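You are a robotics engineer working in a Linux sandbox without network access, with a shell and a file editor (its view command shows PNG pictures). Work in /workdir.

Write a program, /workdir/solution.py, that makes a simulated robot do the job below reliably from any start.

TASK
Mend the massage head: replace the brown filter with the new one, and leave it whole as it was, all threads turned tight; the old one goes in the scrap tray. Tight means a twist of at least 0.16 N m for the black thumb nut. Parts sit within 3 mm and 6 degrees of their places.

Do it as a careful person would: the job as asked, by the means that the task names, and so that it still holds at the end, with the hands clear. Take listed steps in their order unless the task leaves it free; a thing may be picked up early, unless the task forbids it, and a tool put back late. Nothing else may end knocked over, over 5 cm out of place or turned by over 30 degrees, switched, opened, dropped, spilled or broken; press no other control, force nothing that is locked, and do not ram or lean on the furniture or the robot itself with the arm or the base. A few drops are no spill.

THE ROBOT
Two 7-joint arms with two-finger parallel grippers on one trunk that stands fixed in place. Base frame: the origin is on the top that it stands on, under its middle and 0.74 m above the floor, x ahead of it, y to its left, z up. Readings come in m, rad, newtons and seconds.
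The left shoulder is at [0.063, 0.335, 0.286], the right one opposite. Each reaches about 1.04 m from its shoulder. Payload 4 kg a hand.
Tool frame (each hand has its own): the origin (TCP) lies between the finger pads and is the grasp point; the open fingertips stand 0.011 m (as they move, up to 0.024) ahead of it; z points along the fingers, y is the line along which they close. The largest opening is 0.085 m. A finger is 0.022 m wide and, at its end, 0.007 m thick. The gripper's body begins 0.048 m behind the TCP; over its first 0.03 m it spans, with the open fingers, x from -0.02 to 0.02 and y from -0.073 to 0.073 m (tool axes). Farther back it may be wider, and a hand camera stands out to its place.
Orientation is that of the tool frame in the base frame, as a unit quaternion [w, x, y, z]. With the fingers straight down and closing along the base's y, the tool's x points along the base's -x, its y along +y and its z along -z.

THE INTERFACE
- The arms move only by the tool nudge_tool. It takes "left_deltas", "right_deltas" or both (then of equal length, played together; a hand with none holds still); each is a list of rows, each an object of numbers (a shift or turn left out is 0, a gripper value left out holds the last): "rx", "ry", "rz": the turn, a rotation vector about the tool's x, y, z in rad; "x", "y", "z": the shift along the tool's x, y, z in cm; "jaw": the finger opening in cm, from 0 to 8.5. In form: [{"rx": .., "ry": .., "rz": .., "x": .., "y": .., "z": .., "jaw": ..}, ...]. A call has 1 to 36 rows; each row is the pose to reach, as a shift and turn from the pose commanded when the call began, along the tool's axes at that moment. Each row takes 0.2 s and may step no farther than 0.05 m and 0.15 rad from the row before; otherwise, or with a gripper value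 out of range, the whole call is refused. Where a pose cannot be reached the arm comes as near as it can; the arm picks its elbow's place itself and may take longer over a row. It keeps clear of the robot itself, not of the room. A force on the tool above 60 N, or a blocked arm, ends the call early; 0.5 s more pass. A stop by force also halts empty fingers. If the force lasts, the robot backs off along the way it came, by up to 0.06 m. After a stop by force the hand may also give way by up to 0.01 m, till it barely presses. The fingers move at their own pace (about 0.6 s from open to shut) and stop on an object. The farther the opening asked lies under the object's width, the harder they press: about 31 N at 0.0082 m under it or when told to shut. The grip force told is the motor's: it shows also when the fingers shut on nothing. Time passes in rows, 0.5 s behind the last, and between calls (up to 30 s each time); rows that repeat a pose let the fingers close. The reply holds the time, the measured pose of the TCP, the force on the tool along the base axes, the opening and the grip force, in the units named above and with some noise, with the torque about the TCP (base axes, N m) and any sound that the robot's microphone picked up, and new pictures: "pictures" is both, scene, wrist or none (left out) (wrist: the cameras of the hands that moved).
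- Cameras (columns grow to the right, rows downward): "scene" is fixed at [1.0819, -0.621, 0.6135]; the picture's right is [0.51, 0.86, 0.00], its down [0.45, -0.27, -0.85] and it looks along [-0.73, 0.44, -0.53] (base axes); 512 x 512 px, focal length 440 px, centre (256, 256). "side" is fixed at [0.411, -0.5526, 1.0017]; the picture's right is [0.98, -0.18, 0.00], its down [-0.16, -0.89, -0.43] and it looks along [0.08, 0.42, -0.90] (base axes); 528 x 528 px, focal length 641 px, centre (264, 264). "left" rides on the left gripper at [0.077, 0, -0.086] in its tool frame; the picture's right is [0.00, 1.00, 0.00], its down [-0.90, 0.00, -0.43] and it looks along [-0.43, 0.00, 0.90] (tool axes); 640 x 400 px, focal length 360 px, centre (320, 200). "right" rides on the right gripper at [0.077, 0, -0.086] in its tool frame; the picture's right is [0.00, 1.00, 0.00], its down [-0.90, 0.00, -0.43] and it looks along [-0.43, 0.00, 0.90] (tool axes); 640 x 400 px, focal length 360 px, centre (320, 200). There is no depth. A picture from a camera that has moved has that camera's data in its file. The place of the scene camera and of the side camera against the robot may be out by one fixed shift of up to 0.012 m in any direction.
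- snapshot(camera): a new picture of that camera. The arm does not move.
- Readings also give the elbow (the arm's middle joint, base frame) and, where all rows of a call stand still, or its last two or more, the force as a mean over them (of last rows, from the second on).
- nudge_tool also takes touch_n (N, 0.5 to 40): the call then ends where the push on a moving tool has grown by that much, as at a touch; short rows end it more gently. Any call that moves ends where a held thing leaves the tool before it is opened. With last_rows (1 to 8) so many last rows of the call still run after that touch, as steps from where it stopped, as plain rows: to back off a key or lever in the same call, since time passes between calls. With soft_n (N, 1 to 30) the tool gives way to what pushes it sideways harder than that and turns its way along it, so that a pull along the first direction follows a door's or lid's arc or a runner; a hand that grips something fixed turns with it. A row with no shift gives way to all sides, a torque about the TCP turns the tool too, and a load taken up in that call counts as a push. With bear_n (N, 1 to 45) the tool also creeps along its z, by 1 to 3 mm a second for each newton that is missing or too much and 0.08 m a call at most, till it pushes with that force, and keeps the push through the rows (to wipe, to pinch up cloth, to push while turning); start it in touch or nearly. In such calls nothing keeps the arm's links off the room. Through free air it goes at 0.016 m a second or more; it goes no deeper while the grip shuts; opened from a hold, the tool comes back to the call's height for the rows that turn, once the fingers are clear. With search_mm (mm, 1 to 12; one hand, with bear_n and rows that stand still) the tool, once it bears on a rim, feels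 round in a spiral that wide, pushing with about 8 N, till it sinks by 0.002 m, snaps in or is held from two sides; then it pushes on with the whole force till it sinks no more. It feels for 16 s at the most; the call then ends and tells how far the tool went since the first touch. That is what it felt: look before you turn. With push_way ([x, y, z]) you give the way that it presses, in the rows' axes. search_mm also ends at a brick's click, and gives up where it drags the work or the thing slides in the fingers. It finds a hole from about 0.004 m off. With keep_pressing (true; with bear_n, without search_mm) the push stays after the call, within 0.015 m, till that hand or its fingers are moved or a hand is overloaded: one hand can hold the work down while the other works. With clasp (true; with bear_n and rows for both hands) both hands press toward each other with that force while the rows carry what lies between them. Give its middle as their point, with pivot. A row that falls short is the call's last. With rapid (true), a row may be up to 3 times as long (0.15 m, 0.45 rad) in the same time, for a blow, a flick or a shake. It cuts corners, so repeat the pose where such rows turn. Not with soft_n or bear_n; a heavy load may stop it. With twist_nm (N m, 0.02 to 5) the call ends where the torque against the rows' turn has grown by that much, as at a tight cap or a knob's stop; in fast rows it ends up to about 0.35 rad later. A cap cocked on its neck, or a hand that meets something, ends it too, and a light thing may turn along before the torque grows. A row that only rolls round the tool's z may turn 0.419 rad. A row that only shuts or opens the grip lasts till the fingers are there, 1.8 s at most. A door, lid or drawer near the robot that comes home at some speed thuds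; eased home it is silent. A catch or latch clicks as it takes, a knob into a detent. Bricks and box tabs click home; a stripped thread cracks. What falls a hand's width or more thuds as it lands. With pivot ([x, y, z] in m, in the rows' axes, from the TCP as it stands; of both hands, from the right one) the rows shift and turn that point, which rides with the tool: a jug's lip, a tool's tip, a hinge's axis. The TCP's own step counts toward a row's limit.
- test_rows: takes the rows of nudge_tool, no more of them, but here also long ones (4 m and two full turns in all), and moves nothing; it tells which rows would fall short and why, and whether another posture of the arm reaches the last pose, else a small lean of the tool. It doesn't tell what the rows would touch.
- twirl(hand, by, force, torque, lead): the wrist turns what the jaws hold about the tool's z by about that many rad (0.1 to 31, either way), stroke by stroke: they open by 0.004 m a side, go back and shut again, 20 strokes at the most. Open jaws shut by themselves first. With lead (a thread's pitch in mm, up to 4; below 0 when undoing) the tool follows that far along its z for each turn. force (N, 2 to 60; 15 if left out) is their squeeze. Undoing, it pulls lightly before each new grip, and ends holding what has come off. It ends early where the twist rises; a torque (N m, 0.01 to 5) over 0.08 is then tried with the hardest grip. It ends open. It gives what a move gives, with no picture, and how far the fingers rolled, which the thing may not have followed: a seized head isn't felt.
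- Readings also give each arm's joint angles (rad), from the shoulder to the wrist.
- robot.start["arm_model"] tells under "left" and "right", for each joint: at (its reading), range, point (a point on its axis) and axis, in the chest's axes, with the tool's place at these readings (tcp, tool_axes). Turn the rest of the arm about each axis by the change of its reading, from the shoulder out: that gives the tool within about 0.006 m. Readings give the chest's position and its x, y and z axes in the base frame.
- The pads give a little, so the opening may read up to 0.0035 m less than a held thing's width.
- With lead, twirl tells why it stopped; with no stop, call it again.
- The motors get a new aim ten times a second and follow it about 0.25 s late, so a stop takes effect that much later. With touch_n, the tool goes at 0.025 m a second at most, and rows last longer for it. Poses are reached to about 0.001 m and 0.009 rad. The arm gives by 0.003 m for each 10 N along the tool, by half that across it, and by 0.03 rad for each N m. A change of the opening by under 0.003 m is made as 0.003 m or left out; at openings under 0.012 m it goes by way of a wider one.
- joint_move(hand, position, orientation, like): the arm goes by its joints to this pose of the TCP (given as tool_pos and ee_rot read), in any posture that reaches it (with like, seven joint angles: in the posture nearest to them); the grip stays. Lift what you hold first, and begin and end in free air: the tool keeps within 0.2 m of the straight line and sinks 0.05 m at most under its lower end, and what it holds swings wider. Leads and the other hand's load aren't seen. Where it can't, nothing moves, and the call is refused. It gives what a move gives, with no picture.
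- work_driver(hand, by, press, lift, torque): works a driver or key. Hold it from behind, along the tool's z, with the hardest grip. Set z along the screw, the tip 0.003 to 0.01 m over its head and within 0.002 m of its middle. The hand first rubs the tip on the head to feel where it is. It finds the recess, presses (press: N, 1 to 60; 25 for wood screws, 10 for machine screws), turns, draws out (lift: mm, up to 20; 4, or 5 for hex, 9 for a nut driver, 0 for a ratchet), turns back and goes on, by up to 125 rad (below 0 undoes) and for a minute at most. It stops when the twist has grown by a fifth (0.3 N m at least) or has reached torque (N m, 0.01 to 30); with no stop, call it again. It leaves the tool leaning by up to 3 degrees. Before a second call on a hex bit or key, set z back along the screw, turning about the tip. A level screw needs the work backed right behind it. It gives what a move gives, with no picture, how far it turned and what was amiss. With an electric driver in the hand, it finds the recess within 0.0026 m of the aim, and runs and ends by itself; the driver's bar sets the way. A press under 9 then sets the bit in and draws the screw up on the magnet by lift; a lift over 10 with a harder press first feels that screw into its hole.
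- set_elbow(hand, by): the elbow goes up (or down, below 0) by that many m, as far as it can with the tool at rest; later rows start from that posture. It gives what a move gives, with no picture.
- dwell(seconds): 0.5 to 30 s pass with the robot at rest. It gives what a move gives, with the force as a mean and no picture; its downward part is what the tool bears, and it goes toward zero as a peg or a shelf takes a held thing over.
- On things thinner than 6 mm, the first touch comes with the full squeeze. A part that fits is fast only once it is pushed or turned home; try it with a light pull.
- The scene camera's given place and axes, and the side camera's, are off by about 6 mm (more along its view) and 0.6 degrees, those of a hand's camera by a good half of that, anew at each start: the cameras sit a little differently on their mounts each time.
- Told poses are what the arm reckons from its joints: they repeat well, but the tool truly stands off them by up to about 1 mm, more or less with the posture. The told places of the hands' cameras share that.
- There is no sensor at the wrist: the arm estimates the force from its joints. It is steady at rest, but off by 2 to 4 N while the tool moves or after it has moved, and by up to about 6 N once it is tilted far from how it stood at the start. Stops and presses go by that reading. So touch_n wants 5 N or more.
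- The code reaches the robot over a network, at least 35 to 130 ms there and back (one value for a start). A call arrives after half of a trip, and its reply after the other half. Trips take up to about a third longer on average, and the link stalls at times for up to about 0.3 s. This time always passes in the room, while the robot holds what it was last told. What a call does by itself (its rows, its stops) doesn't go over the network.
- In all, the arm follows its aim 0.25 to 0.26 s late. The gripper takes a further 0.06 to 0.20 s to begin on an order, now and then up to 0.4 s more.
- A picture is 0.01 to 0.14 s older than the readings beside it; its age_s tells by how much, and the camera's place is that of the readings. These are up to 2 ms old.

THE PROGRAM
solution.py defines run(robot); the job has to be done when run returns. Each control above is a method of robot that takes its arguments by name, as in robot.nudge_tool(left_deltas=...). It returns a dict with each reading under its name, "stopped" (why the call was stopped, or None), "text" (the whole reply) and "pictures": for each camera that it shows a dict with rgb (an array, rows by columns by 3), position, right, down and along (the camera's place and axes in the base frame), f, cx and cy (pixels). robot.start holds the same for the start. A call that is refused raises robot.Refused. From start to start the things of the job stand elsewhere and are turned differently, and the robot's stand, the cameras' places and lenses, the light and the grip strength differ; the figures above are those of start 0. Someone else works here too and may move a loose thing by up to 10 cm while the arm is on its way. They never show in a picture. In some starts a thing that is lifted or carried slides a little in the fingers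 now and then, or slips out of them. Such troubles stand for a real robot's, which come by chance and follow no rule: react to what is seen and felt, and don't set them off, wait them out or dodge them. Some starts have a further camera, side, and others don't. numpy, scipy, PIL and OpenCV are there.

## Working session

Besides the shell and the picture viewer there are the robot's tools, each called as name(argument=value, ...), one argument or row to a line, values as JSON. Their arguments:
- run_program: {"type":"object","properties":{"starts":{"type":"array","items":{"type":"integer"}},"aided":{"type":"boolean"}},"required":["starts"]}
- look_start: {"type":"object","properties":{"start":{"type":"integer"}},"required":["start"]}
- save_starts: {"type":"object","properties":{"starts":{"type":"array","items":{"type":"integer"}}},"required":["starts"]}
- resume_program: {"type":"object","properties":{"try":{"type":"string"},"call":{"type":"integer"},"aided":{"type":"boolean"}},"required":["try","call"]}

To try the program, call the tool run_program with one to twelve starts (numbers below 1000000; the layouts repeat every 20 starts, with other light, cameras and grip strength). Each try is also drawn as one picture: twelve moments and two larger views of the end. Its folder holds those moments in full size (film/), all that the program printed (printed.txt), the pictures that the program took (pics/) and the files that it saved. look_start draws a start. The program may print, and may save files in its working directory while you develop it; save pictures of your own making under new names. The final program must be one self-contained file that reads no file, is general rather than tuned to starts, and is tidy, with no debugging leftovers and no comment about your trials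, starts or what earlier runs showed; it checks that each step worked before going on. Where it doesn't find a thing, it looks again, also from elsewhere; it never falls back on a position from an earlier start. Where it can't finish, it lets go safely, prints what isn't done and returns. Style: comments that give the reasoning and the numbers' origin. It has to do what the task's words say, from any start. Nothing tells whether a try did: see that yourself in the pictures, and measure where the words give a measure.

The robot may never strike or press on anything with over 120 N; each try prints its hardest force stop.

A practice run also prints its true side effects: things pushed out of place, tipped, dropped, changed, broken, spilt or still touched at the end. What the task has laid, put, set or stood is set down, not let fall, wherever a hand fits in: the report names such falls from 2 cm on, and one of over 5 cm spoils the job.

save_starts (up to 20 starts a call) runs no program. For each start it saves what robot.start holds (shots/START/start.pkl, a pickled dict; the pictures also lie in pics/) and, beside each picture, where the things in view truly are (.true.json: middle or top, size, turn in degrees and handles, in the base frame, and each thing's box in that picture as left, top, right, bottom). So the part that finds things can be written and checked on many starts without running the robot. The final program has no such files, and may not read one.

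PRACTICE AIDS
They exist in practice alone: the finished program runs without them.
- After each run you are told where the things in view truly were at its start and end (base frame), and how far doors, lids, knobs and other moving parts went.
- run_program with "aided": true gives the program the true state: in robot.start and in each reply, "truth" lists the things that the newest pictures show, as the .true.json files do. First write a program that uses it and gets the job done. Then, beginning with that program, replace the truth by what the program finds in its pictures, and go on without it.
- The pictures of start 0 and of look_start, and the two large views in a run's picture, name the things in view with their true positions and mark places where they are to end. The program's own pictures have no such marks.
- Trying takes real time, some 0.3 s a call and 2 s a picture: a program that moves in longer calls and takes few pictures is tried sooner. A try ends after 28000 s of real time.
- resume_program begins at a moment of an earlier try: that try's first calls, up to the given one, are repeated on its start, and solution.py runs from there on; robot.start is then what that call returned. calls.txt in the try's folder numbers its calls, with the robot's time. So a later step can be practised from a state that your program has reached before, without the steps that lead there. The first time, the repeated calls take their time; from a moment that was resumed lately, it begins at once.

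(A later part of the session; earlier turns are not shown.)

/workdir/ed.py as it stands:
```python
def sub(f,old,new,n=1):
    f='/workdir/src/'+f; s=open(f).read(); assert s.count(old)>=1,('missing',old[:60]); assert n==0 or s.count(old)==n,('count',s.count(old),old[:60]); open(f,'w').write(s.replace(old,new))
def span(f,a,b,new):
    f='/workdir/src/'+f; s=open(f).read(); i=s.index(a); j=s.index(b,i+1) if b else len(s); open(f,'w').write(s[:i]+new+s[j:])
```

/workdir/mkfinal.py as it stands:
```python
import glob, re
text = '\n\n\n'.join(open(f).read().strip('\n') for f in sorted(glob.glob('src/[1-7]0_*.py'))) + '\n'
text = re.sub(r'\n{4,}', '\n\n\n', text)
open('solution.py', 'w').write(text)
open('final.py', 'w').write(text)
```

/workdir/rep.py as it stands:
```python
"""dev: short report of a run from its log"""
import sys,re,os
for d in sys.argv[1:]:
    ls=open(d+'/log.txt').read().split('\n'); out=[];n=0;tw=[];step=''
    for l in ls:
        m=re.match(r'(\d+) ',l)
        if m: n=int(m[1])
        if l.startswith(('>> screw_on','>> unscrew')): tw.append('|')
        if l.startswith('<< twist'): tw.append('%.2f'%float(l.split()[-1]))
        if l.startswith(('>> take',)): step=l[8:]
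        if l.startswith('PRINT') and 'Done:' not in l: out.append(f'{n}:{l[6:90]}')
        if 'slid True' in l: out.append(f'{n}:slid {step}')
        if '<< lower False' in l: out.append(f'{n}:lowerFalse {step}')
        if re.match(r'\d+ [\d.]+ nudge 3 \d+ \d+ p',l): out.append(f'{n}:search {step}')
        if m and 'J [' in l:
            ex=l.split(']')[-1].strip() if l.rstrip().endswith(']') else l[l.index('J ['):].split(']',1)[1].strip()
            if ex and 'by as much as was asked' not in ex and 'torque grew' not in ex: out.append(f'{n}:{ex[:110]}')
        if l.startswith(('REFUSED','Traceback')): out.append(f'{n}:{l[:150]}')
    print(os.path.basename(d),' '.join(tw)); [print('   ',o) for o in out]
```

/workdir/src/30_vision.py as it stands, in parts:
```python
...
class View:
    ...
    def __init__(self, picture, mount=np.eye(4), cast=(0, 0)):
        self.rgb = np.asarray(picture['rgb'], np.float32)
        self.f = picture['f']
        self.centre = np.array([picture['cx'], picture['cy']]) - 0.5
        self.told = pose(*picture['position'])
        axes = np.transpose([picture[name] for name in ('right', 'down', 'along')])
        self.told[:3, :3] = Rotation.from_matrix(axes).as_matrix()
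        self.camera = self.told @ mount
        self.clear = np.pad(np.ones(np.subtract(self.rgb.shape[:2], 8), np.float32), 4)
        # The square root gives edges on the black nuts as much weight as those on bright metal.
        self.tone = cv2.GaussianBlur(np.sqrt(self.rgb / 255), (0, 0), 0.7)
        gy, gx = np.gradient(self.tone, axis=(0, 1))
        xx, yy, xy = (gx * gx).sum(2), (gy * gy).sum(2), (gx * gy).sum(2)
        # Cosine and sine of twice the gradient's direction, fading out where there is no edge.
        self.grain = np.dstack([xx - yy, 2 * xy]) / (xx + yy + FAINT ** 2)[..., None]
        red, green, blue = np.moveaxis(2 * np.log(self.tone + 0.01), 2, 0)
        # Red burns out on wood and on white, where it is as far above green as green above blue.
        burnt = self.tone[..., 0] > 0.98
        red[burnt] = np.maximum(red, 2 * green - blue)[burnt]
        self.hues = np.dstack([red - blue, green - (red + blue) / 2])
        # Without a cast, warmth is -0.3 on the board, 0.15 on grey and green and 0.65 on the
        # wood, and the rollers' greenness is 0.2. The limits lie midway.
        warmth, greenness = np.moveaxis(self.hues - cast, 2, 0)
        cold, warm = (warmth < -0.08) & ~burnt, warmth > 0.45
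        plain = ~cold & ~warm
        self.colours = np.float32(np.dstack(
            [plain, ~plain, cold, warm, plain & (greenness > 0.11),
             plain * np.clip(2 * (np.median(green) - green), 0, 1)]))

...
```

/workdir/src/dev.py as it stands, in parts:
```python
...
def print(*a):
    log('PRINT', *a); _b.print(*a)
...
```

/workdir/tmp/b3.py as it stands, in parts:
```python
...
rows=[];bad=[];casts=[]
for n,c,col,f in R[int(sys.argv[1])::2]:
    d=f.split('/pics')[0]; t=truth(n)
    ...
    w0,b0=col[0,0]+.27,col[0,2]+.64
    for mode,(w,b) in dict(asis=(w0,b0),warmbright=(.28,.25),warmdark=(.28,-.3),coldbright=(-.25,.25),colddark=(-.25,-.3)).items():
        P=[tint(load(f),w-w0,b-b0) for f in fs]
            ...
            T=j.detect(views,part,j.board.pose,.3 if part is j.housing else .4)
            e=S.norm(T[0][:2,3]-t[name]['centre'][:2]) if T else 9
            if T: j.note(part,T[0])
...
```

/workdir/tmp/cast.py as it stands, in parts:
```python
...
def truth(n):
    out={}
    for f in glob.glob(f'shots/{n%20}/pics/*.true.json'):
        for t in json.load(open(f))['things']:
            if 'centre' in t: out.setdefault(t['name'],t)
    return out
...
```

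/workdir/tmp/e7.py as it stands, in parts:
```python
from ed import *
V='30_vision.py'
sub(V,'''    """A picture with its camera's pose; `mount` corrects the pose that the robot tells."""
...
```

View /workdir/tmp/c302.png

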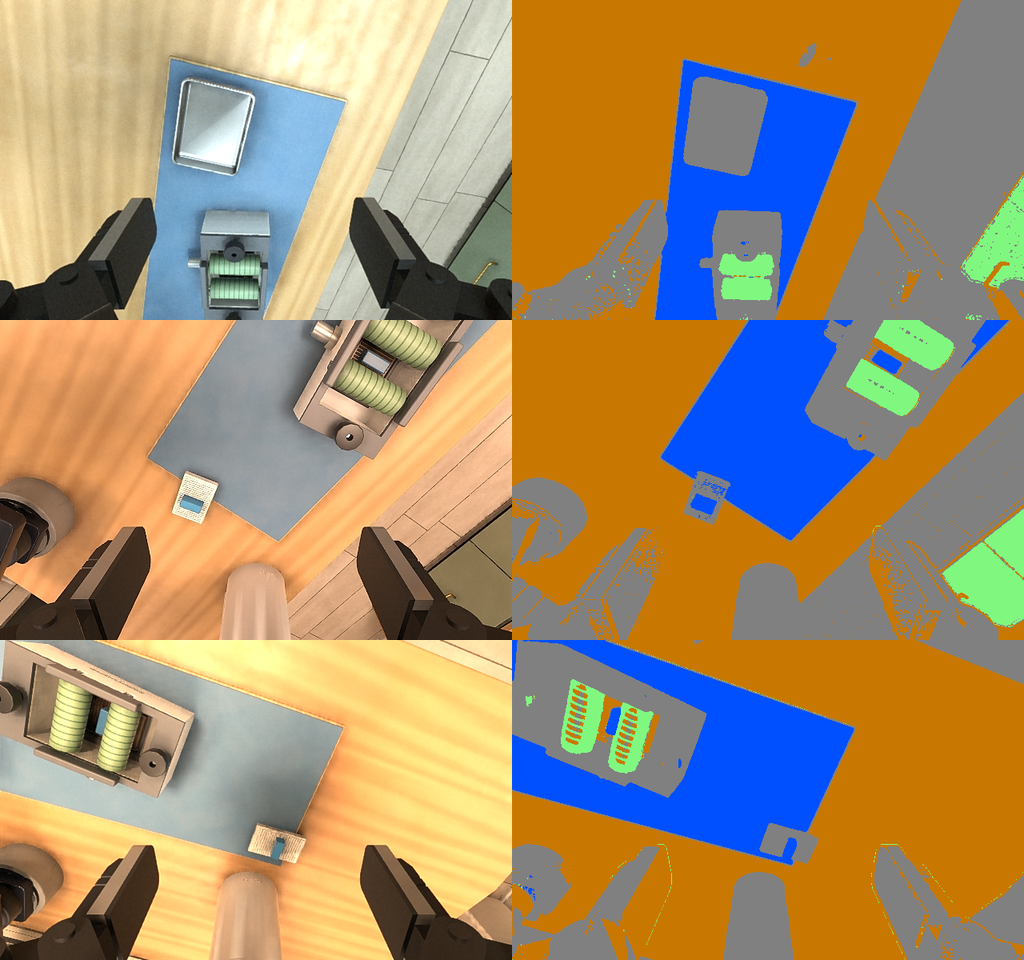

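```bash
cd /workdir && ./py - <<'EOF'
import numpy as np
from PIL import Image
a=np.array(Image.open('runs/040_start302/pics/013_right.png').convert('RGB'))
for y in range(198,214): print(*[tuple(map(int,a[y,x])) for x in (240,250,260)])
print('tab',a[228,240],a[236,238])
EOF
```

```text
(228, 215, 180) (192, 166, 136) (82, 70, 61)
(255, 255, 224) (255, 255, 227) (211, 189, 170)
(255, 255, 227) (255, 255, 230) (220, 190, 164)
(190, 171, 144) (255, 255, 232) (207, 175, 147)
(255, 255, 237) (251, 249, 225) (195, 168, 140)
(234, 215, 189) (255, 255, 235) (255, 255, 231)
(255, 251, 224) (255, 255, 231) (255, 255, 236)
(255, 255, 231) (251, 241, 216) (255, 255, 238)
(195, 179, 149) (255, 255, 236) (244, 239, 217)
(255, 255, 227) (212, 196, 171) (255, 255, 235)
(255, 255, 227) (255, 255, 231) (255, 255, 232)
(196, 179, 149) (255, 255, 233) (231, 217, 192)
(255, 255, 230) (188, 169, 143) (255, 255, 236)
(232, 215, 186) (255, 255, 231) (234, 221, 197)
(255, 246, 218) (255, 255, 228) (255, 254, 230)
(255, 255, 226) (236, 222, 193) (255, 255, 235)
tab [ 91 133 149] [116 172 195]
```

```bash
cd /workdir && ./py - <<'EOF'
from ed import *
sub('30_vision.py',"burnt = self.tone[..., 0] > 0.98","burnt = cv2.blur(np.float32(self.rgb[..., 0] > 250), (3, 3)) > 0.4")
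EOF
python3 mkfinal.py
sed -i "s/glob.glob(f'shots\/{n%20}\/pics\/\*.true.json')/[f for m in range(n%20,520,20) for f in glob.glob(f'shots\/{m}\/pics\/*.true.json')]/" tmp/cast.py
sed -i "s/e=S.norm(T\[0\]\[:2,3\]-t\[name\]\['centre'\]\[:2\]) if T else 9/e=(S.norm(T[0][:2,3]-t[name]['centre'][:2]) if name in t else 0) if T else 9/; s/for n,c,col,f in R\[int(sys.argv\[1\])::2\]:/R=list({r[0]%20:r for r in R[::-1]}.values())\nfor n,c,col,f in R[int(sys.argv[1])::2]:/; s/warmdark=(.28,-.3),coldbright=(-.25,.25),//" tmp/b3.py
timeout 570 ./py tmp/b3.py 0 > tmp/da.txt 2>&1 & timeout 570 ./py tmp/b3.py 1; wait; cat tmp/da.txt
```

```text
cast err [-0.02 -0.    0.01]
[]
cast err [-0.03 -0.01  0.01]
[]
```

```bash
cd /workdir && cat final.py src/dev.py > solution.py && rm -rf src_041 && cp -r src src_041
```

```text
(no output)
```

run_program(
  starts=[302,456,413,495,431,414,411,494,424,491,405,468],
  aided=true,
)

```text
start 302: the program ran to its end; ended at 931 s after 416 calls; force stops 0; side effects: none; picture: runs/046_start302/film.png
truly, at the start (base frame, m): massage head middle [0.4, -0.221, 0.043], turned 9.0 degrees; new filter middle [0.145, -0.168, 0.018], turned 12.0 degrees; green roller middle [0.378, -0.237, 0.055], turned 9.0 degrees; green roller middle [0.426, -0.23, 0.055], turned 9.0 degrees; grey sealing frame middle [0.402, -0.234, 0.069], turned 9.0 degrees; black thumb nut middle [0.333, -0.245, 0.075], turned 9.0 degrees; black thumb nut middle [0.471, -0.223, 0.075], turned 9.0 degrees; brown filter middle [0.402, -0.234, 0.027], turned 9.0 degrees; scrap tray top [0.606, -0.169, 0.012], turned -2.0 degrees; service board middle [0.414, -0.207, 0.004], turned -2.0 degrees; scrap tray middle [0.606, -0.169, 0.019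], turned -2.0 degrees; service leaflet middle [0.526, 0.271, 0.133], turned 2.0 degrees
truly, at the end (base frame, m): massage head middle [0.4, -0.217, 0.043], turned 7.0 degrees; new filter middle [0.402, -0.23, 0.027], turned -175.0 degrees; green roller middle [0.377, -0.233, 0.054], turned 6.0 degrees; green roller middle [0.425, -0.228, 0.054], turned 6.0 degrees; grey sealing frame middle [0.401, -0.23, 0.069], turned 7.0 degrees; black thumb nut middle [0.332, -0.238, 0.075], turned 86.0 degrees; black thumb nut middle [0.471, -0.222, 0.075], turned 177.0 degrees; brown filter middle [0.607, -0.166, 0.023], turned -2.0 degrees; scrap tray top [0.606, -0.169, 0.012], turned -2.0 degrees; service board middle [0.415, -0.207, 0.004], turned -2.0 degrees; scrap tray middle [0.606, -0.169, 0.019], turned -2.0 degrees; service leaflet middle [0.526, 0.271, 0.133], turned 2.0 degrees
Setback: the thumb nut has not come loose.
Setback: the fingers missed the new filter.
Done: the new filter is in, both nuts are tight and the old filter is in the tray.

start 456: the program ran to its end; ended at 856 s after 414 calls; force stops 0; side effects: none; picture: runs/046_start456/film.png
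truly, at the start (base frame, m): massage head middle [0.51, -0.235, 0.043], turned -9.0 degrees; new filter middle [0.358, -0.228, 0.019], turned -52.0 degrees; green roller middle [0.485, -0.244, 0.055], turned -9.0 degrees; green roller middle [0.532, -0.252, 0.055], turned -9.0 degrees; grey sealing frame middle [0.508, -0.248, 0.069], turned -9.0 degrees; black thumb nut middle [0.439, -0.237, 0.075], turned -9.0 degrees; black thumb nut middle [0.577, -0.259, 0.075], turned -9.0 degrees; brown filter middle [0.508, -0.248, 0.027], turned -9.0 degrees; scrap tray top [0.717, -0.175, 0.012], turned 4.0 degrees; service leaflet middle [0.529, 0.267, 0.133], turned 6.0 degrees; service board middle [0.53, -0.234, 0.004], turned 4.0 degrees; scrap tray middle [0.717, -0.175, 0.019], turned 4.0 degrees
truly, at the end (base frame, m): massage head middle [0.506, -0.236, 0.043], turned -8.0 degrees; new filter middle [0.504, -0.248, 0.027], turned 172.0 degrees; green roller middle [0.481, -0.247, 0.054], turned -8.0 degrees; green roller middle [0.528, -0.254, 0.054], turned -8.0 degrees; grey sealing frame middle [0.504, -0.249, 0.069], turned -8.0 degrees; black thumb nut middle [0.457, -0.25, 0.065], turned 86.0 degrees; black thumb nut middle [0.574, -0.258, 0.075], turned 124.0 degrees; brown filter middle [0.716, -0.177, 0.023], turned -176.0 degrees; scrap tray top [0.716, -0.175, 0.012], turned 4.0 degrees; service board middle [0.53, -0.234, 0.004], turned 4.0 degrees; service leaflet middle [0.529, 0.267, 0.133], turned 6.0 degrees; scrap tray middle [0.716, -0.175, 0.019], turned 4.0 degrees
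Setback: the fingers missed the thumb nut.
Setback: the arm fell short.
Setback: the arm fell short.
Setback: the arm fell short.
Setback: the arm fell short.
Setback: the arm fell short.
Setback: the arm fell short.
Setback: the arm fell short.
Stopped: the arm fell short. Not done: screw nut 2 on tight, check the result.

start 413: the program ran to its end; ended at 964 s after 426 calls; force stops 0; side effects: none; picture: runs/046_start413/film.png
truly, at the start (base frame, m): massage head middle [0.386, 0.141, 0.043], turned 38.0 degrees; new filter middle [0.281, -0.006, 0.019], turned -70.0 degrees; green roller middle [0.375, 0.116, 0.055], turned 38.0 degrees; green roller middle [0.413, 0.146, 0.055], turned 38.0 degrees; grey sealing frame middle [0.394, 0.131, 0.069], turned 38.0 degrees; black thumb nut middle [0.339, 0.087, 0.075], turned 38.0 degrees; black thumb nut middle [0.449, 0.174, 0.075], turned 38.0 degrees; brown filter middle [0.394, 0.131, 0.027], turned 38.0 degrees; scrap tray top [0.525, 0.291, 0.012], turned 37.0 degrees; scrap tray middle [0.525, 0.291, 0.019], turned 37.0 degrees; service board middle [0.4, 0.141, 0.004], turned 37.0 degrees
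truly, at the end (base frame, m): massage head middle [0.387, 0.14, 0.043], turned 38.0 degrees; new filter middle [0.395, 0.13, 0.027], turned -141.0 degrees; green roller middle [0.377, 0.115, 0.054], turned 38.0 degrees; green roller middle [0.414, 0.145, 0.054], turned 38.0 degrees; grey sealing frame middle [0.396, 0.13, 0.069], turned 39.0 degrees; black thumb nut middle [0.341, 0.086, 0.075], turned 111.0 degrees; black thumb nut middle [0.45, 0.173, 0.075], turned 135.0 degrees; brown filter middle [0.527, 0.289, 0.023], turned 37.0 degrees; scrap tray top [0.526, 0.29, 0.012], turned 37.0 degrees; service board middle [0.401, 0.141, 0.004], turned 37.0 degrees; scrap tray middle [0.526, 0.29, 0.019], turned 37.0 degrees
Done: the new filter is in, both nuts are tight and the old filter is in the tray.

start 495: the program ran to its end; ended at 853 s after 350 calls; force stops 0; side effects: none; picture: runs/046_start495/film.png
truly, at the start (base frame, m): massage head middle [0.264, -0.152, 0.043], turned 95.0 degrees; new filter middle [0.252, -0.299, 0.019], turned -25.0 degrees; green roller middle [0.279, -0.175, 0.055], turned 95.0 degrees; green roller middle [0.274, -0.127, 0.055], turned 95.0 degrees; grey sealing frame middle [0.277, -0.151, 0.069], turned 95.0 degrees; black thumb nut middle [0.283, -0.22, 0.075], turned 95.0 degrees; black thumb nut middle [0.27, -0.081, 0.075], turned 95.0 degrees; brown filter middle [0.277, -0.151, 0.027], turned 95.0 degrees; scrap tray top [0.217, 0.043, 0.012], turned 90.0 degrees; service board middle [0.262, -0.147, 0.004], turned 90.0 degrees; scrap tray middle [0.217, 0.043, 0.019], turned 90.0 degrees
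truly, at the end (base frame, m): massage head middle [0.264, -0.15, 0.043], turned 95.0 degrees; new filter middle [0.278, -0.15, 0.027], turned 95.0 degrees; green roller middle [0.28, -0.173, 0.054], turned 95.0 degrees; green roller middle [0.275, -0.125, 0.054], turned 95.0 degrees; grey sealing frame middle [0.278, -0.149, 0.069], turned 96.0 degrees; black thumb nut middle [0.284, -0.219, 0.075], turned -98.0 degrees; black thumb nut middle [0.271, -0.079, 0.075], turned -159.0 degrees; brown filter middle [0.219, 0.043, 0.023], turned 90.0 degrees; scrap tray top [0.218, 0.043, 0.012], turned 90.0 degrees; service board middle [0.262, -0.147, 0.004], turned 90.0 degrees; scrap tray middle [0.218, 0.043, 0.019], turned 90.0 degrees
Done: the new filter is in, both nuts are tight and the old filter is in the tray.

start 431: the program ran to its end; ended at 943 s after 401 calls; force stops 0; side effects: none; picture: runs/046_start431/film.png
truly, at the start (base frame, m): massage head middle [0.381, -0.237, 0.043], turned 2.0 degrees; new filter middle [0.163, -0.195, 0.019], turned 86.0 degrees; green roller middle [0.357, -0.251, 0.055], turned 2.0 degrees; green roller middle [0.405, -0.249, 0.055], turned 2.0 degrees; grey sealing frame middle [0.381, -0.25, 0.069], turned 2.0 degrees; black thumb nut middle [0.311, -0.253, 0.075], turned 2.0 degrees; black thumb nut middle [0.451, -0.247, 0.075], turned 2.0 degrees; brown filter middle [0.381, -0.25, 0.027], turned 2.0 degrees; scrap tray top [0.607, -0.16, 0.012], turned 2.0 degrees; service leaflet middle [0.504, 0.264, 0.133], turned -5.0 degrees; scrap tray middle [0.607, -0.16, 0.019], turned 2.0 degrees; service board middle [0.419, -0.213, 0.004], turned 2.0 degrees
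truly, at the end (base frame, m): massage head middle [0.381, -0.238, 0.043], turned 2.0 degrees; new filter middle [0.382, -0.251, 0.027], turned -177.0 degrees; green roller middle [0.357, -0.253, 0.054], turned 2.0 degrees; green roller middle [0.405, -0.25, 0.054], turned 2.0 degrees; grey sealing frame middle [0.382, -0.251, 0.069], turned 2.0 degrees; black thumb nut middle [0.311, -0.254, 0.075], turned -139.0 degrees; black thumb nut middle [0.451, -0.248, 0.075], turned 162.0 degrees; brown filter middle [0.608, -0.16, 0.023], turned -177.0 degrees; scrap tray top [0.607, -0.16, 0.012], turned 2.0 degrees; service board middle [0.419, -0.213, 0.004], turned 2.0 degrees; service leaflet middle [0.504, 0.264, 0.133], turned -5.0 degrees; scrap tray middle [0.607, -0.16, 0.019], turned 2.0 degrees
Setback: stopped in row 3 (right hand): the held thing left the tool; the commanded pose is now the measured one.
Setback: the fingers missed the thumb nut.
Done: the new filter is in, both nuts are tight and the old filter is in the tray.

start 414: the program ran to its end; ended at 865 s after 368 calls; force stops 0; side effects: none; picture: runs/046_start414/film.png
truly, at the start (base frame, m): massage head middle [0.267, -0.1, 0.043], turned 79.0 degrees; new filter middle [0.237, -0.289, 0.019], turned 125.0 degrees; green roller middle [0.275, -0.126, 0.055], turned 79.0 degrees; green roller middle [0.284, -0.079, 0.055], turned 79.0 degrees; grey sealing frame middle [0.28, -0.103, 0.069], turned 79.0 degrees; black thumb nut middle [0.267, -0.171, 0.075], turned 79.0 degrees; black thumb nut middle [0.293, -0.034, 0.075], turned 79.0 degrees; brown filter middle [0.28, -0.103, 0.027], turned 79.0 degrees; scrap tray top [0.216, 0.066, 0.012],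 turned 89.0 degrees; service board middle [0.257, -0.125, 0.004], turned 89.0 degrees; scrap tray middle [0.216, 0.066, 0.019], turned 89.0 degrees
truly, at the end (base frame, m): massage head middle [0.27, -0.1, 0.043], turned 81.0 degrees; new filter middle [0.283, -0.103, 0.027], turned 81.0 degrees; green roller middle [0.278, -0.126, 0.054], turned 80.0 degrees; green roller middle [0.286, -0.079, 0.054], turned 81.0 degrees; grey sealing frame middle [0.282, -0.102, 0.069], turned 80.0 degrees; black thumb nut middle [0.271, -0.171, 0.075], turned 173.0 degrees; black thumb nut middle [0.294, -0.033, 0.075], turned 135.0 degrees; brown filter middle [0.218, 0.066, 0.023], turned 89.0 degrees; scrap tray top [0.217, 0.065, 0.012], turned 89.0 degrees; service board middle [0.257, -0.126, 0.004], turned 89.0 degrees; scrap tray middle [0.217, 0.065, 0.019], turned 89.0 degrees
Done: the new filter is in, both nuts are tight and the old filter is in the tray.

start 411: the program ran to its end; ended at 841 s after 352 calls; force stops 0; side effects: none; picture: runs/046_start411/film.png
truly, at the start (base frame, m): massage head middle [0.381, -0.237, 0.043], turned 2.0 degrees; new filter middle [0.163, -0.195, 0.019], turned 86.0 degrees; green roller middle [0.357, -0.251, 0.055], turned 2.0 degrees; green roller middle [0.405, -0.249, 0.055], turned 2.0 degrees; grey sealing frame middle [0.381, -0.25, 0.069], turned 2.0 degrees; black thumb nut middle [0.311, -0.253, 0.075], turned 2.0 degrees; black thumb nut middle [0.451, -0.247, 0.075], turned 2.0 degrees; brown filter middle [0.381, -0.25, 0.027], turned 2.0 degrees; scrap tray top [0.607, -0.16, 0.012], turned 2.0 degrees; scrap tray middle [0.607, -0.16, 0.019], turned 2.0 degrees;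 service board middle [0.419, -0.213, 0.004], turned 2.0 degrees; service leaflet middle [0.504, 0.264, 0.133], turned -5.0 degrees
truly, at the end (base frame, m): massage head middle [0.382, -0.237, 0.043], turned 2.0 degrees; new filter middle [0.383, -0.249, 0.027], turned 2.0 degrees; green roller middle [0.359, -0.251, 0.054], turned 2.0 degrees; green roller middle [0.407, -0.249, 0.054], turned 2.0 degrees; grey sealing frame middle [0.383, -0.25, 0.069], turned 2.0 degrees; black thumb nut middle [0.313, -0.252, 0.075], turned 168.0 degrees; black thumb nut middle [0.453, -0.247, 0.075], turned 161.0 degrees; brown filter middle [0.607, -0.158, 0.023], turned 3.0 degrees; scrap tray top [0.607, -0.16, 0.012], turned 2.0 degrees; service board middle [0.419, -0.213, 0.004], turned 2.0 degrees; scrap tray middle [0.607, -0.16, 0.019], turned 2.0 degrees; service leaflet middle [0.504, 0.264, 0.133], turned -5.0 degrees
Done: the new filter is in, both nuts are tight and the old filter is in the tray.

start 494: the program ran to its end; ended at 894 s after 381 calls; force stops 0; side effects: none; picture: runs/046_start494/film.png
truly, at the start (base frame, m): massage head middle [0.267, -0.1, 0.043], turned 79.0 degrees; new filter middle [0.236, -0.289, 0.019], turned 125.0 degrees; green roller middle [0.275, -0.126, 0.055], turned 79.0 degrees; green roller middle [0.284, -0.079, 0.055], turned 79.0 degrees; grey sealing frame middle [0.28, -0.103, 0.069], turned 79.0 degrees; black thumb nut middle [0.267, -0.172, 0.075], turned 79.0 degrees; black thumb nut middle [0.293, -0.034, 0.075], turned 79.0 degrees; brown filter middle [0.28, -0.103, 0.027], turned 79.0 degrees; scrap tray top [0.216, 0.066, 0.012], turned 89.0 degrees; service board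 middle [0.257, -0.125, 0.004], turned 89.0 degrees; scrap tray middle [0.216, 0.066, 0.019], turned 89.0 degrees
truly, at the end (base frame, m): massage head middle [0.267, -0.1, 0.043], turned 80.0 degrees; new filter middle [0.28, -0.102, 0.027], turned 79.0 degrees; green roller middle [0.274, -0.125, 0.054], turned 80.0 degrees; green roller middle [0.284, -0.079, 0.054], turned 80.0 degrees; grey sealing frame middle [0.28, -0.102, 0.069], turned 80.0 degrees; black thumb nut middle [0.267, -0.171, 0.075], turned -177.0 degrees; black thumb nut middle [0.293, -0.034, 0.075], turned -126.0 degrees; brown filter middle [0.217, 0.066, 0.023], turned 88.0 degrees; scrap tray top [0.217, 0.066, 0.012], turned 89.0 degrees; service board middle [0.257, -0.125, 0.004], turned 89.0 degrees; scrap tray middle [0.217, 0.066, 0.019], turned 89.0 degrees
Setback: the fingers missed the thumb nut.
Done: the new filter is in, both nuts are tight and the old filter is in the tray.

start 424: the program ran to its end; ended at 845 s after 351 calls; force stops 0; side effects: none; picture: runs/046_start424/film.png
truly, at the start (base frame, m): massage head middle [0.261, -0.099, 0.043], turned 83.0 degrees; new filter middle [0.172, -0.337, 0.019], turned 91.0 degrees; green roller middle [0.271, -0.125, 0.055], turned 83.0 degrees; green roller middle [0.277, -0.077, 0.055], turned 83.0 degrees; grey sealing frame middle [0.274, -0.101, 0.069], turned 83.0 degrees; black thumb nut middle [0.265, -0.17, 0.075], turned 83.0 degrees; black thumb nut middle [0.283, -0.032, 0.075], turned 83.0 degrees; brown filter middle [0.274, -0.101, 0.027], turned 83.0 degrees; scrap tray top [0.195, 0.09, 0.012], turned 90.0 degrees; service board middle [0.24, -0.1, 0.004], turned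 90.0 degrees; scrap tray middle [0.195, 0.09, 0.019], turned 90.0 degrees
truly, at the end (base frame, m): massage head middle [0.261, -0.1, 0.043], turned 83.0 degrees; new filter middle [0.274, -0.102, 0.027], turned -98.0 degrees; green roller middle [0.271, -0.126, 0.054], turned 82.0 degrees; green roller middle [0.277, -0.078, 0.054], turned 83.0 degrees; grey sealing frame middle [0.274, -0.102, 0.069], turned 83.0 degrees; black thumb nut middle [0.265, -0.171, 0.075], turned 131.0 degrees; black thumb nut middle [0.283, -0.032, 0.075], turned -177.0 degrees; brown filter middle [0.198, 0.09, 0.023], turned 92.0 degrees; scrap tray top [0.195, 0.089, 0.012], turned 90.0 degrees; service board middle [0.24, -0.101, 0.004], turned 90.0 degrees; scrap tray middle [0.195, 0.089, 0.019], turned 90.0 degrees
Done: the new filter is in, both nuts are tight and the old filter is in the tray.

start 491: the program ran to its end; ended at 1020 s after 438 calls; force stops 1, the hardest at 60 N; side effects: none; picture: runs/046_start491/film.png
truly, at the start (base frame, m): massage head middle [0.381, -0.237, 0.043], turned 2.0 degrees; new filter middle [0.163, -0.195, 0.019], turned 86.0 degrees; green roller middle [0.357, -0.251, 0.055], turned 2.0 degrees; green roller middle [0.405, -0.249, 0.055], turned 2.0 degrees; grey sealing frame middle [0.381, -0.25, 0.069], turned 2.0 degrees; black thumb nut middle [0.311, -0.253, 0.075], turned 2.0 degrees; black thumb nut middle [0.451, -0.247, 0.075], turned 2.0 degrees; brown filter middle [0.381, -0.25, 0.027], turned 2.0 degrees; scrap tray top [0.607, -0.16, 0.012], turned 2.0 degrees; service board middle [0.419, -0.213, 0.004], turned 2.0 degrees; scrap tray middle [0.607, -0.16, 0.019], turned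 2.0 degrees; service leaflet middle [0.504, 0.264, 0.133], turned -5.0 degrees
truly, at the end (base frame, m): massage head middle [0.381, -0.241, 0.043], turned 1.0 degrees; new filter middle [0.381, -0.254, 0.027], turned 1.0 degrees; green roller middle [0.357, -0.254, 0.054], turned 0.0 degrees; green roller middle [0.405, -0.254, 0.054], turned 1.0 degrees; grey sealing frame middle [0.381, -0.254, 0.069], turned 1.0 degrees; black thumb nut middle [0.311, -0.255, 0.075], turned -179.0 degrees; black thumb nut middle [0.451, -0.253, 0.075], turned 141.0 degrees; brown filter middle [0.609, -0.162, 0.023], turned 4.0 degrees; scrap tray top [0.608, -0.159, 0.012], turned 2.0 degrees; service board middle [0.42, -0.212, 0.004], turned 2.0 degrees; service leaflet middle [0.504, 0.264, 0.133], turned -5.0 degrees; scrap tray middle [0.608, -0.159, 0.019], turned 2.0 degrees
Setback: the thumb nut has not come loose.
Setback: the scrap tray is not where it was expected.
Setback: stopped in row 3 (right hand): the held thing left the tool; the commanded pose is now the measured one.
Done: the new filter is in, both nuts are tight and the old filter is in the tray.

start 405: the program ran to its end; ended at 834 s after 335 calls; force stops 0; side effects: none; picture: runs/046_start405/film.png
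truly, at the start (base frame, m): massage head middle [0.271, -0.094, 0.043], turned 85.0 degrees; new filter middle [0.306, -0.278, 0.019], turned 16.0 degrees; green roller middle [0.282, -0.119, 0.055], turned 85.0 degrees; green roller middle [0.285, -0.071, 0.055], turned 85.0 degrees; grey sealing frame middle [0.284, -0.095, 0.069], turned 85.0 degrees; black thumb nut middle [0.278, -0.165, 0.075], turned 85.0 degrees; black thumb nut middle [0.289, -0.026, 0.075], turned 85.0 degrees; brown filter middle [0.284, -0.095, 0.027], turned 85.0 degrees; scrap tray top [0.212, 0.084, 0.012], turned 93.0 degrees; scrap tray middle [0.212, 0.084, 0.019], turned 93.0 degrees; service board middle [0.268, -0.103, 0.004], turned 93.0 degrees
truly, at the end (base frame, m): massage head middle [0.27, -0.095, 0.043], turned 85.0 degrees; new filter middle [0.282, -0.097, 0.027], turned 86.0 degrees; green roller middle [0.28, -0.12, 0.054], turned 85.0 degrees; green roller middle [0.284, -0.072, 0.054], turned 85.0 degrees; grey sealing frame middle [0.283, -0.097, 0.069], turned 85.0 degrees; black thumb nut middle [0.277, -0.166, 0.075], turned -172.0 degrees; black thumb nut middle [0.289, -0.027, 0.075], turned -111.0 degrees; brown filter middle [0.215, 0.083, 0.023], turned 93.0 degrees; scrap tray top [0.212, 0.083, 0.012], turned 93.0 degrees; service board middle [0.268, -0.104, 0.004], turned 93.0 degrees; scrap tray middle [0.212, 0.083, 0.019], turned 93.0 degrees
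Done: the new filter is in, both nuts are tight and the old filter is in the tray.

start 468: the program ran to its end; ended at 849 s after 353 calls; force stops 0; side effects: none; picture: runs/046_start468/film.png
truly, at the start (base frame, m): massage head middle [0.268, -0.091, 0.043], turned 92.0 degrees; new filter middle [0.293, -0.287, 0.019], turned 22.0 degrees; green roller middle [0.282, -0.115, 0.055], turned 92.0 degrees; green roller middle [0.28, -0.067, 0.055], turned 92.0 degrees; grey sealing frame middle [0.281, -0.091, 0.069], turned 92.0 degrees; black thumb nut middle [0.284, -0.161, 0.075], turned 92.0 degrees; black thumb nut middle [0.279, -0.021, 0.075], turned 92.0 degrees; brown filter middle [0.281, -0.091, 0.027], turned 92.0 degrees; scrap tray top [0.225, 0.091, 0.012], turned 87.0 degrees; scrap tray middle [0.225, 0.091, 0.019], turned 87.0 degrees; service board middle [0.261, -0.101, 0.004], turned 87.0 degrees
truly, at the end (base frame, m): massage head middle [0.269, -0.092, 0.043], turned 92.0 degrees; new filter middle [0.281, -0.092, 0.027], turned -88.0 degrees; green roller middle [0.282, -0.116, 0.054], turned 92.0 degrees; green roller middle [0.281, -0.068, 0.054], turned 92.0 degrees; grey sealing frame middle [0.282, -0.092, 0.069], turned 92.0 degrees; black thumb nut middle [0.284, -0.162, 0.075], turned -167.0 degrees; black thumb nut middle [0.279, -0.022, 0.075], turned -132.0 degrees; brown filter middle [0.227, 0.09, 0.023], turned 87.0 degrees; scrap tray top [0.226, 0.09, 0.012], turned 87.0 degrees; service board middle [0.261, -0.101, 0.004], turned 87.0 degrees; scrap tray middle [0.226, 0.09, 0.019], turned 87.0 degrees
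Done: the new filter is in, both nuts are tight and the old filter is in the tray.
```

```bash
cd /workdir; cp final.py solution.py; ./py rep.py runs/046* | cut -c1-170; cat ll
```

```text
046_start302 | -0.01 | -0.13 | 0.07 | 0.01 0.02 0.18 0.23 0.19 0.14 0.11 0.26 0.28 | -0.03 -0.06 0.23 0.27 0.30
    63:Setback: the thumb nut has not come loose.
    175:Setback: the fingers missed the new filter.
046_start405 | -0.02 | -0.01 | 0.06 0.38 0.36 | 0.03 0.32 0.34
046_start411 | -0.01 | -0.05 | 0.05 0.28 0.38 | -0.01 0.34 0.43
046_start413 | -0.02 | 0.04 | -0.03 -0.02 0.36 0.42 | 0.03 0.09 0.38 0.21 0.22 0.21 0.08 0.42 0.46
    170:slid new filter
    172:slid new filter
    240:slid frame
    242:slid frame
    259:slid frame
    261:slid frame
046_start414 | 0.01 | -0.07 | 0.05 0.44 0.47 | -0.01 0.02 0.19 0.05 0.31 0.39
    219:slid frame
    221:slid frame
046_start424 | 0.01 | 0.05 | 0.05 0.29 0.40 | 0.02 0.43 0.35
046_start431 | 0.02 | -0.01 | | -0.01 0.25 0.43 | 0.04 0.04 0.32 0.35
    98:slid frame
    143:stopped in row 3 (right hand): the held thing left the tool; the commanded pose is now the measured one
    143:Setback: stopped in row 3 (right hand): the held thing left the tool; the commanded 
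    265:Setback: the fingers missed the thumb nut.
046_start456 | -0.02 | -0.02 | 0.03 0.06 0.15 0.21 0.34 0.34 | | | | | | | |
    297:Setback: the fingers missed the thumb nut.
    321:Setback: the arm fell short.
    333:Setback: the arm fell short.
    345:Setback: the arm fell short.
    357:Setback: the arm fell short.
    369:Setback: the arm fell short.
    381:Setback: the arm fell short.
    393:Setback: the arm fell short.
    396:Stopped: the arm fell short. Not done: screw nut 2 on tight, check the result.
046_start468 | 0.05 | 0.05 | -0.04 0.06 0.19 0.07 0.25 0.48 | 0.02 0.21 0.27 0.31
046_start491 | | 0.01 | -0.07 | -0.03 0.26 0.23 0.35 0.41 | -0.05 0.08 0.11 0.14 0.15 0.25 0.36
    26:stopped in row 4 (right hand): the force on the tool passed its limit at 60 N (the readings are from after the
    26:Setback: the thumb nut has not come loose.
    154:Setback: the scrap tray is not where it was expected.
    219:stopped in row 3 (right hand): the held thing left the tool; the commanded pose is now the measured one
    219:Setback: stopped in row 3 (right hand): the held thing left the tool; the commanded 
    259:slid roller
    261:slid roller
046_start494 | -0.02 | 0.02 | 0.02 0.19 0.04 0.15 0.12 0.18 0.24 0.32 | | 0.06 0.20 0.12 0.15 0.25 0.26
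    303:Setback: the fingers missed the thumb nut.
046_start495 | 0.00 | 0.01 | 0.06 0.00 0.32 0.40 | -0.01 0.21 0.31 0.42
#!/bin/sh
# log lines of calls a..b with forces
grep -v "^      T \|snap" $1/log.txt | awk -v a=$2 -v b=$3 '/^[0-9]+ /{n=$1} n>=a&&n<=b' | sed -E 's/ J \[[^]]*,([^],]*)\]/ j7\1/; s/ +/ /g; s/\[ /[/g; s/ \]/]/g; s/\. / /g; s/ cpu.*//; s/nudge //; s/,//g; s/the force on the tool changed by as much.*/touch/' | cut -c1-${4:-170}
```

```bash
cd /workdir && ./ll runs/046_start456 287 334 150; grep -E "^(2[89][0-9]|30[0-9]) |T black" runs/046_start456/log.txt | awk '/^[0-9]+ /{n=$1;next} n>=285&&n<305{print n,$0}' | cut -c1-100
```

```text
287 658.2 1 p [0.5766 -0.2585 0.096] F [-1.0 -1.4 -0.3] Mz 0.02 w 0.0378 0.2 j7 -1.36
288 659.3 3 p [0.5753 -0.2582 0.1345] F [-1.0 0.9 -1.1] Mz 0.13 w 0.0378 0.1 j7 -1.38
 FIT massage head [507.7 -248.4 8 170.7 0.] 0.74 moved [-0.2 0.3 0 -0.6 0.]
 FIT massage head [507.7 -248.4 8 170.7 0.] 0.74 moved [-0 -0 0 0 0.]
 FIT massage head [507.7 -248.4 8 170.7 0.] 0.74 moved [-0 -0 0 0 0.]
 FIT thumb nut [577.2 -259.5 65 170.7 0.] 0.91 moved [-0.4 -0.3 0 0 0.]
>> screw_on thumb nut
>> seat thumb nut
>> take thumb nut
290 664.0 14 p [0.4023 -0.1793 0.1335] F [2.6 -0.5 0.1] Mz 0.02 w 0.0378 0.1 j7 -0.32
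 FIT thumb nut [404 -178.6 8 154.3 0.] 0.99 moved [-0.3 -0.1 0 0 0.]
292 665.2 3 p [0.4026 -0.1794 0.1334] F [2.6 -0.4 0.2] Mz 0.02 w 0.0378 0.0 j7 -0.32
293 666.2 2 p [0.4039 -0.1797 0.0661] F [0.5 -0.3 0.0] Mz 0.1 w 0.0378 0.0 j7 -0.31
294 668.3 8 6 p [0.4035 -0.1792 0.036] F [-0.6 -0.6 0.5] Mz 0.14 w 0.0378 0.0 j7 -0.31
295 669.4 1 p [0.4035 -0.1792 0.036] F [-0.6 -0.7 0.5] Mz 0.13 w 0.0 26.7 j7 -0.31
296 670.6 1 p [0.4035 -0.1792 0.0359] F [-0.7 -0.7 0.5] Mz 0.14 w 0.0381 0.1 j7 -0.31
297 672.3 6 p [0.4029 -0.1798 0.1342] F [-0.6 0.7 -2.0] Mz 0.13 w 0.0381 0.1 j7 -0.32
PRINT Setback: the fingers missed the thumb nut.
>> screw_on thumb nut
>> seat thumb nut
>> take thumb nut
298 674.5 5 p [0.4512 -0.1789 0.2208] F [-1.6 -0.1 -1.5] Mz 0.12 w 0.0851 0.0 j7 -0.33
>> detect thumb nut
 FIT thumb nut [325.6 -220.6 1.4 45 0.] 0.88 moved [-0.3 1.1 -6.6 0 0.]
<< detect [325.6 -220.6 8 45 0.]
>> examine thumb nut
300 676.5 6 p [0.3274 -0.2218 0.1324] F [0.3 -0.8 0.7] Mz 0.09 w 0.0851 0.0 j7 -0.36
302 680.0 14 p [0.3251 -0.2189 0.1329] F [-1.3 -0.5 -1.6] Mz 0.01 w 0.0851 0.0 j7 1.05
>> recognise thumb nut
 FIT thumb nut [327.1 -220.5 8 45 0.] 0.89 moved [1.1 -1.1 0 0 0.]
 FIT thumb nut [324.7 -218.1 8 45 0.] 0.83 moved [1.1 2.3 0 0 0.]
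<< recognise 0.97 [324.8 -220.5 28.7 20.1 0.]
<< examine True [324.8 -220.5 28.7 20.1 0.] -1.0
304 685.8 13 p [0.3925 -0.1387 0.1331] F [-0.6 -1.9 -3.6] Mz -0.07 w 0.0381 0.1 j7 0.2
 FIT thumb nut [325.2 -219.8 28.7 20.1 0.] 0.85 moved [0.6 -0.5 0 -0 0.]
306 687.0 3 p [0.3931 -0.1376 0.1333] F [-1.3 -1.7 -4.1] Mz -0.03 w 0.0381 0.0 j7 0.2
307 688.2 3 p [0.344 -0.1982 0.0559] F [1.8 -0.3 -4.1] Mz -0.08 w 0.0381 0.1 j7 0.17
308 690.3 8 6 p [0.3306 -0.2139 0.0338] F [1.6 -0.5 -4.3] Mz -0.11 w 0.0381 0.0 j7 0.15
309 691.5 1 p [0.3305 -0.2139 0.0338] F [1.7 -0.9 -4.3] Mz -0.13 w 0.0259 33.6 j7 0.15
310 692.4 2 p [0.3307 -0.2137 0.0392] F [0.7 -0.5 -4.6] Mz -0.25 w 0.0259 33.7 j7 0.16
311 693.5 3 p [0.3307 -0.2135 0.0541] F [-0.1 -0.3 -4.0] Mz -0.11 w 0.0259 33.5 j7 0.16
312 694.9 4 p [0.3301 -0.2142 0.1327] F [0.8 -1.5 -3.9] Mz -0.25 w 0.0259 33.3 j7 0.19
>> park thumb nut
>> take thumb nut
>> carry
>> turn_over thumb nut
313 test_rows every row is in reach
314 test_rows every row is in reach
315 test_rows every row is in reach
316 test_rows every row is in reach
317 test_rows every row is in reach
318 test_rows every row is in reach
319 test_rows every row is in reach
>> lower
320 701.3 23 p [0.5149 -0.1955 0.1341] F [-2.6 -1.2 -2.5] Mz -0.52 w 0.0259 34.1 j7 2.14
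321 702.7 4 p [0.467 -0.1053 0.0535] F [12.4 -4.1 27.3] Mz 0.73 w 0.0259 34.0 j7 2.1
PRINT Setback: the arm fell short.
322 705.0 9 p [0.4591 -0.1104 0.1197] F [-3.1 0.2 -3.3] Mz -0.34 w 0.0259 33.9 j7 2.09
323 707.9 8 p [0.4098 -0.1373 0.4188] F [-0.7 -0.7 -0.4] Mz 0.06 w 0.0259 33.1 j7 1.5
324 713.8 joint p [0.4522 -0.2497 0.4197] F [0.2 1.7 -1.2] Mz 0.21 w 0.0259 34.2 j7 -0.01
>> screw_on thumb nut
>> seat thumb nut
>> take thumb nut
>> park thumb nut
>> take thumb nut
>> carry
>> turn_over thumb nut
325 test_rows every row is in reach
326 test_rows every row is in reach
327 test_rows every row is in reach
328 test_rows every row is in reach
329 test_rows every row is in reach
330 test_rows every row is in reach
331 test_rows every row is in reach
>> lower
332 720.3 23 p [0.5159 -0.1944 0.1343] F [-1.9 -0.5 -1.0] Mz -0.25 w 0.0259 33.6 j7 2.34
333 721.6 4 p [0.4683 -0.1059 0.0542] F [14.6 -4.4 26.5] Mz 0.89 w 0.0259 34.4 j7 2.37
PRINT Setback: the arm fell short.
334 724.0 9 p [0.4591 -0.1095 0.1198] F [-1.5 0.3 -4.3] Mz -0.13 w 0.0259 33.2 j7 2.32
293       T black thumb nut (0.392, -0.186, 0.018) 103.0 1
294       T black thumb nut (0.325, -0.22, 0.018) 117.0 180
```

```bash
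cd /workdir && ./ll runs/046_start491 20 36 330;  ./ll runs/046_start302 58 72 150
```

```text
21 69.9 32 p [0.3112 -0.2531 0.1344] F [-0.3 0.5 0.0] Mz -0.04 w 0.0377 0.0 j7 -2.51
 FIT massage head [381.2 -250.8 8 2.5 0.] 0.82 moved [0.3 -0.2 0 0.1 0.]
 FIT thumb nut [311.1 -253.8 65 2.5 0.] 0.78 moved [-0.2 0 0 0 0.]
23 71.9 3 p [0.3113 -0.2532 0.1344] F [-0.3 0.5 0.1] Mz -0.05 w 0.0377 0.1 j7 -2.51
24 74.7 11 6 p [0.3114 -0.2536 0.0944] F [-0.1 0.7 1.0] Mz 0.0 w 0.0377 0.0 j7 -2.43
25 75.8 1 p [0.3109 -0.2536 0.0943] F [-1.7 1.5 2.0] Mz -0.06 w 0.0264 33.5 j7 -2.42
26 77.1 9 p [0.3115 -0.2534 0.0925] F [1.4 -0.1 0.1] Mz -0.06 w 0.0264 33.6 j7 -2.36 stopped in row 4 (right hand): the force on the tool passed its limit at 60 N (the readings are from after the stop); the commanded pose is now the me
PRINT Setback: the thumb nut has not come loose.
27 78.1 1 p [0.3112 -0.2533 0.0945] F [0.1 -0.5 0.6] Mz -0.09 w 0.0384 0.0 j7 -2.38
28 79.9 5 p [0.3109 -0.2533 0.1369] F [0.3 -0.6 -1.0] Mz -0.23 w 0.0384 0.2 j7 -2.46
>> unscrew thumb nut
29 81.3 3 p [0.3108 -0.2534 0.1365] F [0.3 -0.2 -0.6] Mz -0.22 w 0.0384 0.0 j7 -2.52
 FIT massage head [379.6 -253.2 8 1.3 0.] 0.78 moved [-1.7 -2.3 0 -1.2 0.]
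 FIT thumb nut [309.6 -254.7 65 1.3 0.] 0.81 moved [-0.1 0 0 0 0.]
31 83.2 3 p [0.3089 -0.255 0.1367] F [0.6 -0.3 0.2] Mz -0.2 w 0.0384 0.0 j7 -2.52
32 86.1 11 6 p [0.309 -0.255 0.0962] F [-0.6 -0.1 -0.5] Mz 0.02 w 0.0384 0.0 j7 -2.43
33 87.2 1 p [0.3092 -0.2548 0.0965] F [-1.0 0.5 -0.1] Mz 0.0 w 0.0269 33.7 j7 -2.43
34 89.6 9 p [0.3095 -0.2549 0.0966] F [-0.9 -1.2 -1.2] Mz 0.04 w 0.0269 33.6 j7 -1.95
>> twist_let_go
35 90.6 1 p [0.3095 -0.2549 0.0966] F [-1.0 -0.7 -1.3] Mz 0.03 w 0.0377 0.1 j7 -1.94
36 91.5 1 p [0.3094 -0.2551 0.1033] F [-0.3 -0.2 -1.4] Mz -0.23 w 0.0377 0.1 j7 -1.95
<< twist_let_go 0.010000000000000002
58 183.4 3 p [0.4717 -0.222 0.1351] F [-1.4 -3.7 0.7] Mz 0.07 w 0.038 0.1 j7 -2.31
59 186.1 11 6 p [0.4722 -0.2225 0.0942] F [-1.5 -0.6 0.2] Mz 0.12 w 0.038 0.1 j7 -2.27
60 187.3 1 p [0.472 -0.2221 0.0942] F [-1.1 0.1 0.0] Mz 0.09 w 0.0255 29.8 j7 -2.27
61 189.7 9 p [0.4716 -0.2218 0.0946] F [-1.3 1.8 0.9] Mz -0.05 w 0.0255 29.9 j7 -1.79
>> twist_let_go
62 190.7 1 p [0.4717 -0.2223 0.0945] F [-2.2 -0.4 2.0] Mz 0.08 w 0.0377 0.1 j7 -1.78
63 191.4 1 p [0.4723 -0.2223 0.1012] F [-1.1 -1.6 -1.5] Mz -0.05 w 0.0377 0.0 j7 -1.79
<< twist_let_go -0.13
PRINT Setback: the thumb nut has not come loose.
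64 192.8 4 p [0.472 -0.2226 0.1354] F [0.2 -1.7 -0.3] Mz 0.11 w 0.0377 0.0 j7 -1.81
>> unscrew thumb nut
65 194.8 7 p [0.472 -0.2223 0.1354] F [-1.2 -1.2 1.1] Mz -0.12 w 0.0377 0.1 j7 -2.34
 FIT massage head [401.8 -233.7 8 8.5 0.] 0.79 moved [0.2 -0.3 0 -0.2 0.]
 FIT thumb nut [471.1 -223.4 65 8.5 0.] 0.94 moved [0 -0 0 -0 0.]
67 196.6 3 p [0.472 -0.2223 0.1354] F [-1.2 -1.1 1.3] Mz -0.12 w 0.0377 0.0 j7 -2.34
68 199.4 11 6 p [0.4723 -0.2226 0.0948] F [-1.0 -1.1 1.2] Mz -0.03 w 0.0377 0.1 j7 -2.29
69 200.4 1 p [0.472 -0.2223 0.0948] F [-1.5 -0.2 1.9] Mz -0.01 w 0.0255 29.5 j7 -2.29
70 202.7 9 p [0.4713 -0.2219 0.095] F [-1.7 1.6 2.4] Mz 0.06 w 0.0255 29.7 j7 -1.81
>> twist_let_go
71 203.9 1 p [0.4727 -0.2229 0.095] F [-1.2 -1.8 0.4] Mz -0.01 w 0.038 0.0 j7 -1.81
72 204.7 1 p [0.4721 -0.2232 0.1015] F [0.8 -0.7 0.8] Mz -0.1 w 0.038 0.0 j7 -1.81
<< twist_let_go 0.06999999999999999
```

```bash
cd /workdir && grep -h -B2 "passed its limit" runs/*/log.txt | grep -v "^      T" | sed -E 's/ J \[[^]]*,([^],]*)\]/ j7\1/' | cut -c1-215 | tail -30; grep -l "passed its limit" runs/*/log.txt; cat runs/*/log.txt | grep -c ">> unscrew"; ls runs/046_start456/*.pkl | tail -4; ls runs/046_start456/film
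```

```text
235 snap right
236 457.3 nudge 13 p [0.3537, -0.1178, 0.1131] F [-0.3, -4.1, 2.4] Mz 0.05 w 0.0419 0.0 j7 -0.67 stopped in row 13 (right hand): the force on the tool passed its limit at 65 N (the readings are from after the stop);
--
SNAP nut back hover
237 snap right
238 458.3 nudge 2 p [0.357, -0.1166, 0.1105] F [-0.4, -3.5, 5.1] Mz 0.13 w 0.0527 2.3 j7 -0.65 stopped in row 2 (right hand): the force on the tool passed its limit at 73 N (the readings are from after the stop); th
--
SNAP nut back gripped
241 snap right
242 463.6 nudge 11 p [0.3551, -0.1167, 0.0841] F [0.7, 0.0, 0.5] Mz 0.14 w 0.0049 5.9 j7 -0.56 stopped in row 11 (right hand): the force on the tool passed its limit at 73 N (the readings are from after the stop); t
--
SNAP old hover
146 snap left
147 358.7 nudge 1 p [0.2895, -0.1624, 0.1072] F [-0.9, 0.6, 1.6] Mz 0.21 w 0.0256 0.1 j7 -1.49 stopped in row 1 (left hand): the force on the tool passed its limit at 75 N (the readings are from after the stop); the
--
SNAP roller back hover
188 snap left
189 414.8 nudge 1 p [0.2234, -0.1779, 0.1038] F [-0.8, 2.5, 4.3] Mz -0.03 w 0.0397 1.1 j7 -0.77 stopped in row 1 (left hand): the force on the tool passed its limit at 60 N (the readings are from after the stop); th
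--
SNAP nut back hover
237 snap left
238 467.1 nudge 2 p [0.1718, -0.1981, 0.1108] F [-1.1, 0.0, 15.3] Mz -0.09 w 0.0499 0.1 j7 1.76 stopped in row 2 (left hand): the force on the tool passed its limit at 74 N (the readings are from after the stop); th
--
SNAP nut back gripped
241 snap left
242 471.9 nudge 10 p [0.1698, -0.2, 0.1143] F [1.5, 1.7, 3.4] Mz -0.04 w 0.0 1.2 j7 1.75 stopped in row 7 (left hand): the force on the tool passed its limit at 68 N (the readings are from after the stop); the comma
--
24 62.6 nudge 9 9 p [0.3108, -0.2525, 0.0922] F [1.0, 0.9, 0.1] Mz 0.04 w 0.026 31.6 j7 -2.34 stopped in row 4 (right hand): the force on the tool passed its limit at 60 N (the readings are from after the stop); the
--
26 77.1 nudge 9 p [0.3115, -0.2534, 0.0925] F [1.4, -0.1, 0.1] Mz -0.06 w 0.0264 33.6 j7 -2.36 stopped in row 4 (right hand): the force on the tool passed its limit at 60 N (the readings are from after the stop); th
runs/011_start0/log.txt
runs/011_start7/log.txt
runs/024_start91/log.txt
runs/046_start491/log.txt
287
runs/046_start456/c299.pkl
runs/046_start456/c301.pkl
runs/046_start456/c303.pkl
runs/046_start456/c305.pkl
00_0s.png
01_35s.png
02_86s.png
03_109s.png
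04_156s.png
05_198s.png
06_288s.png
07_359s.png
08_447s.png
09_554s.png
10_762s.png
11_856s.png
```

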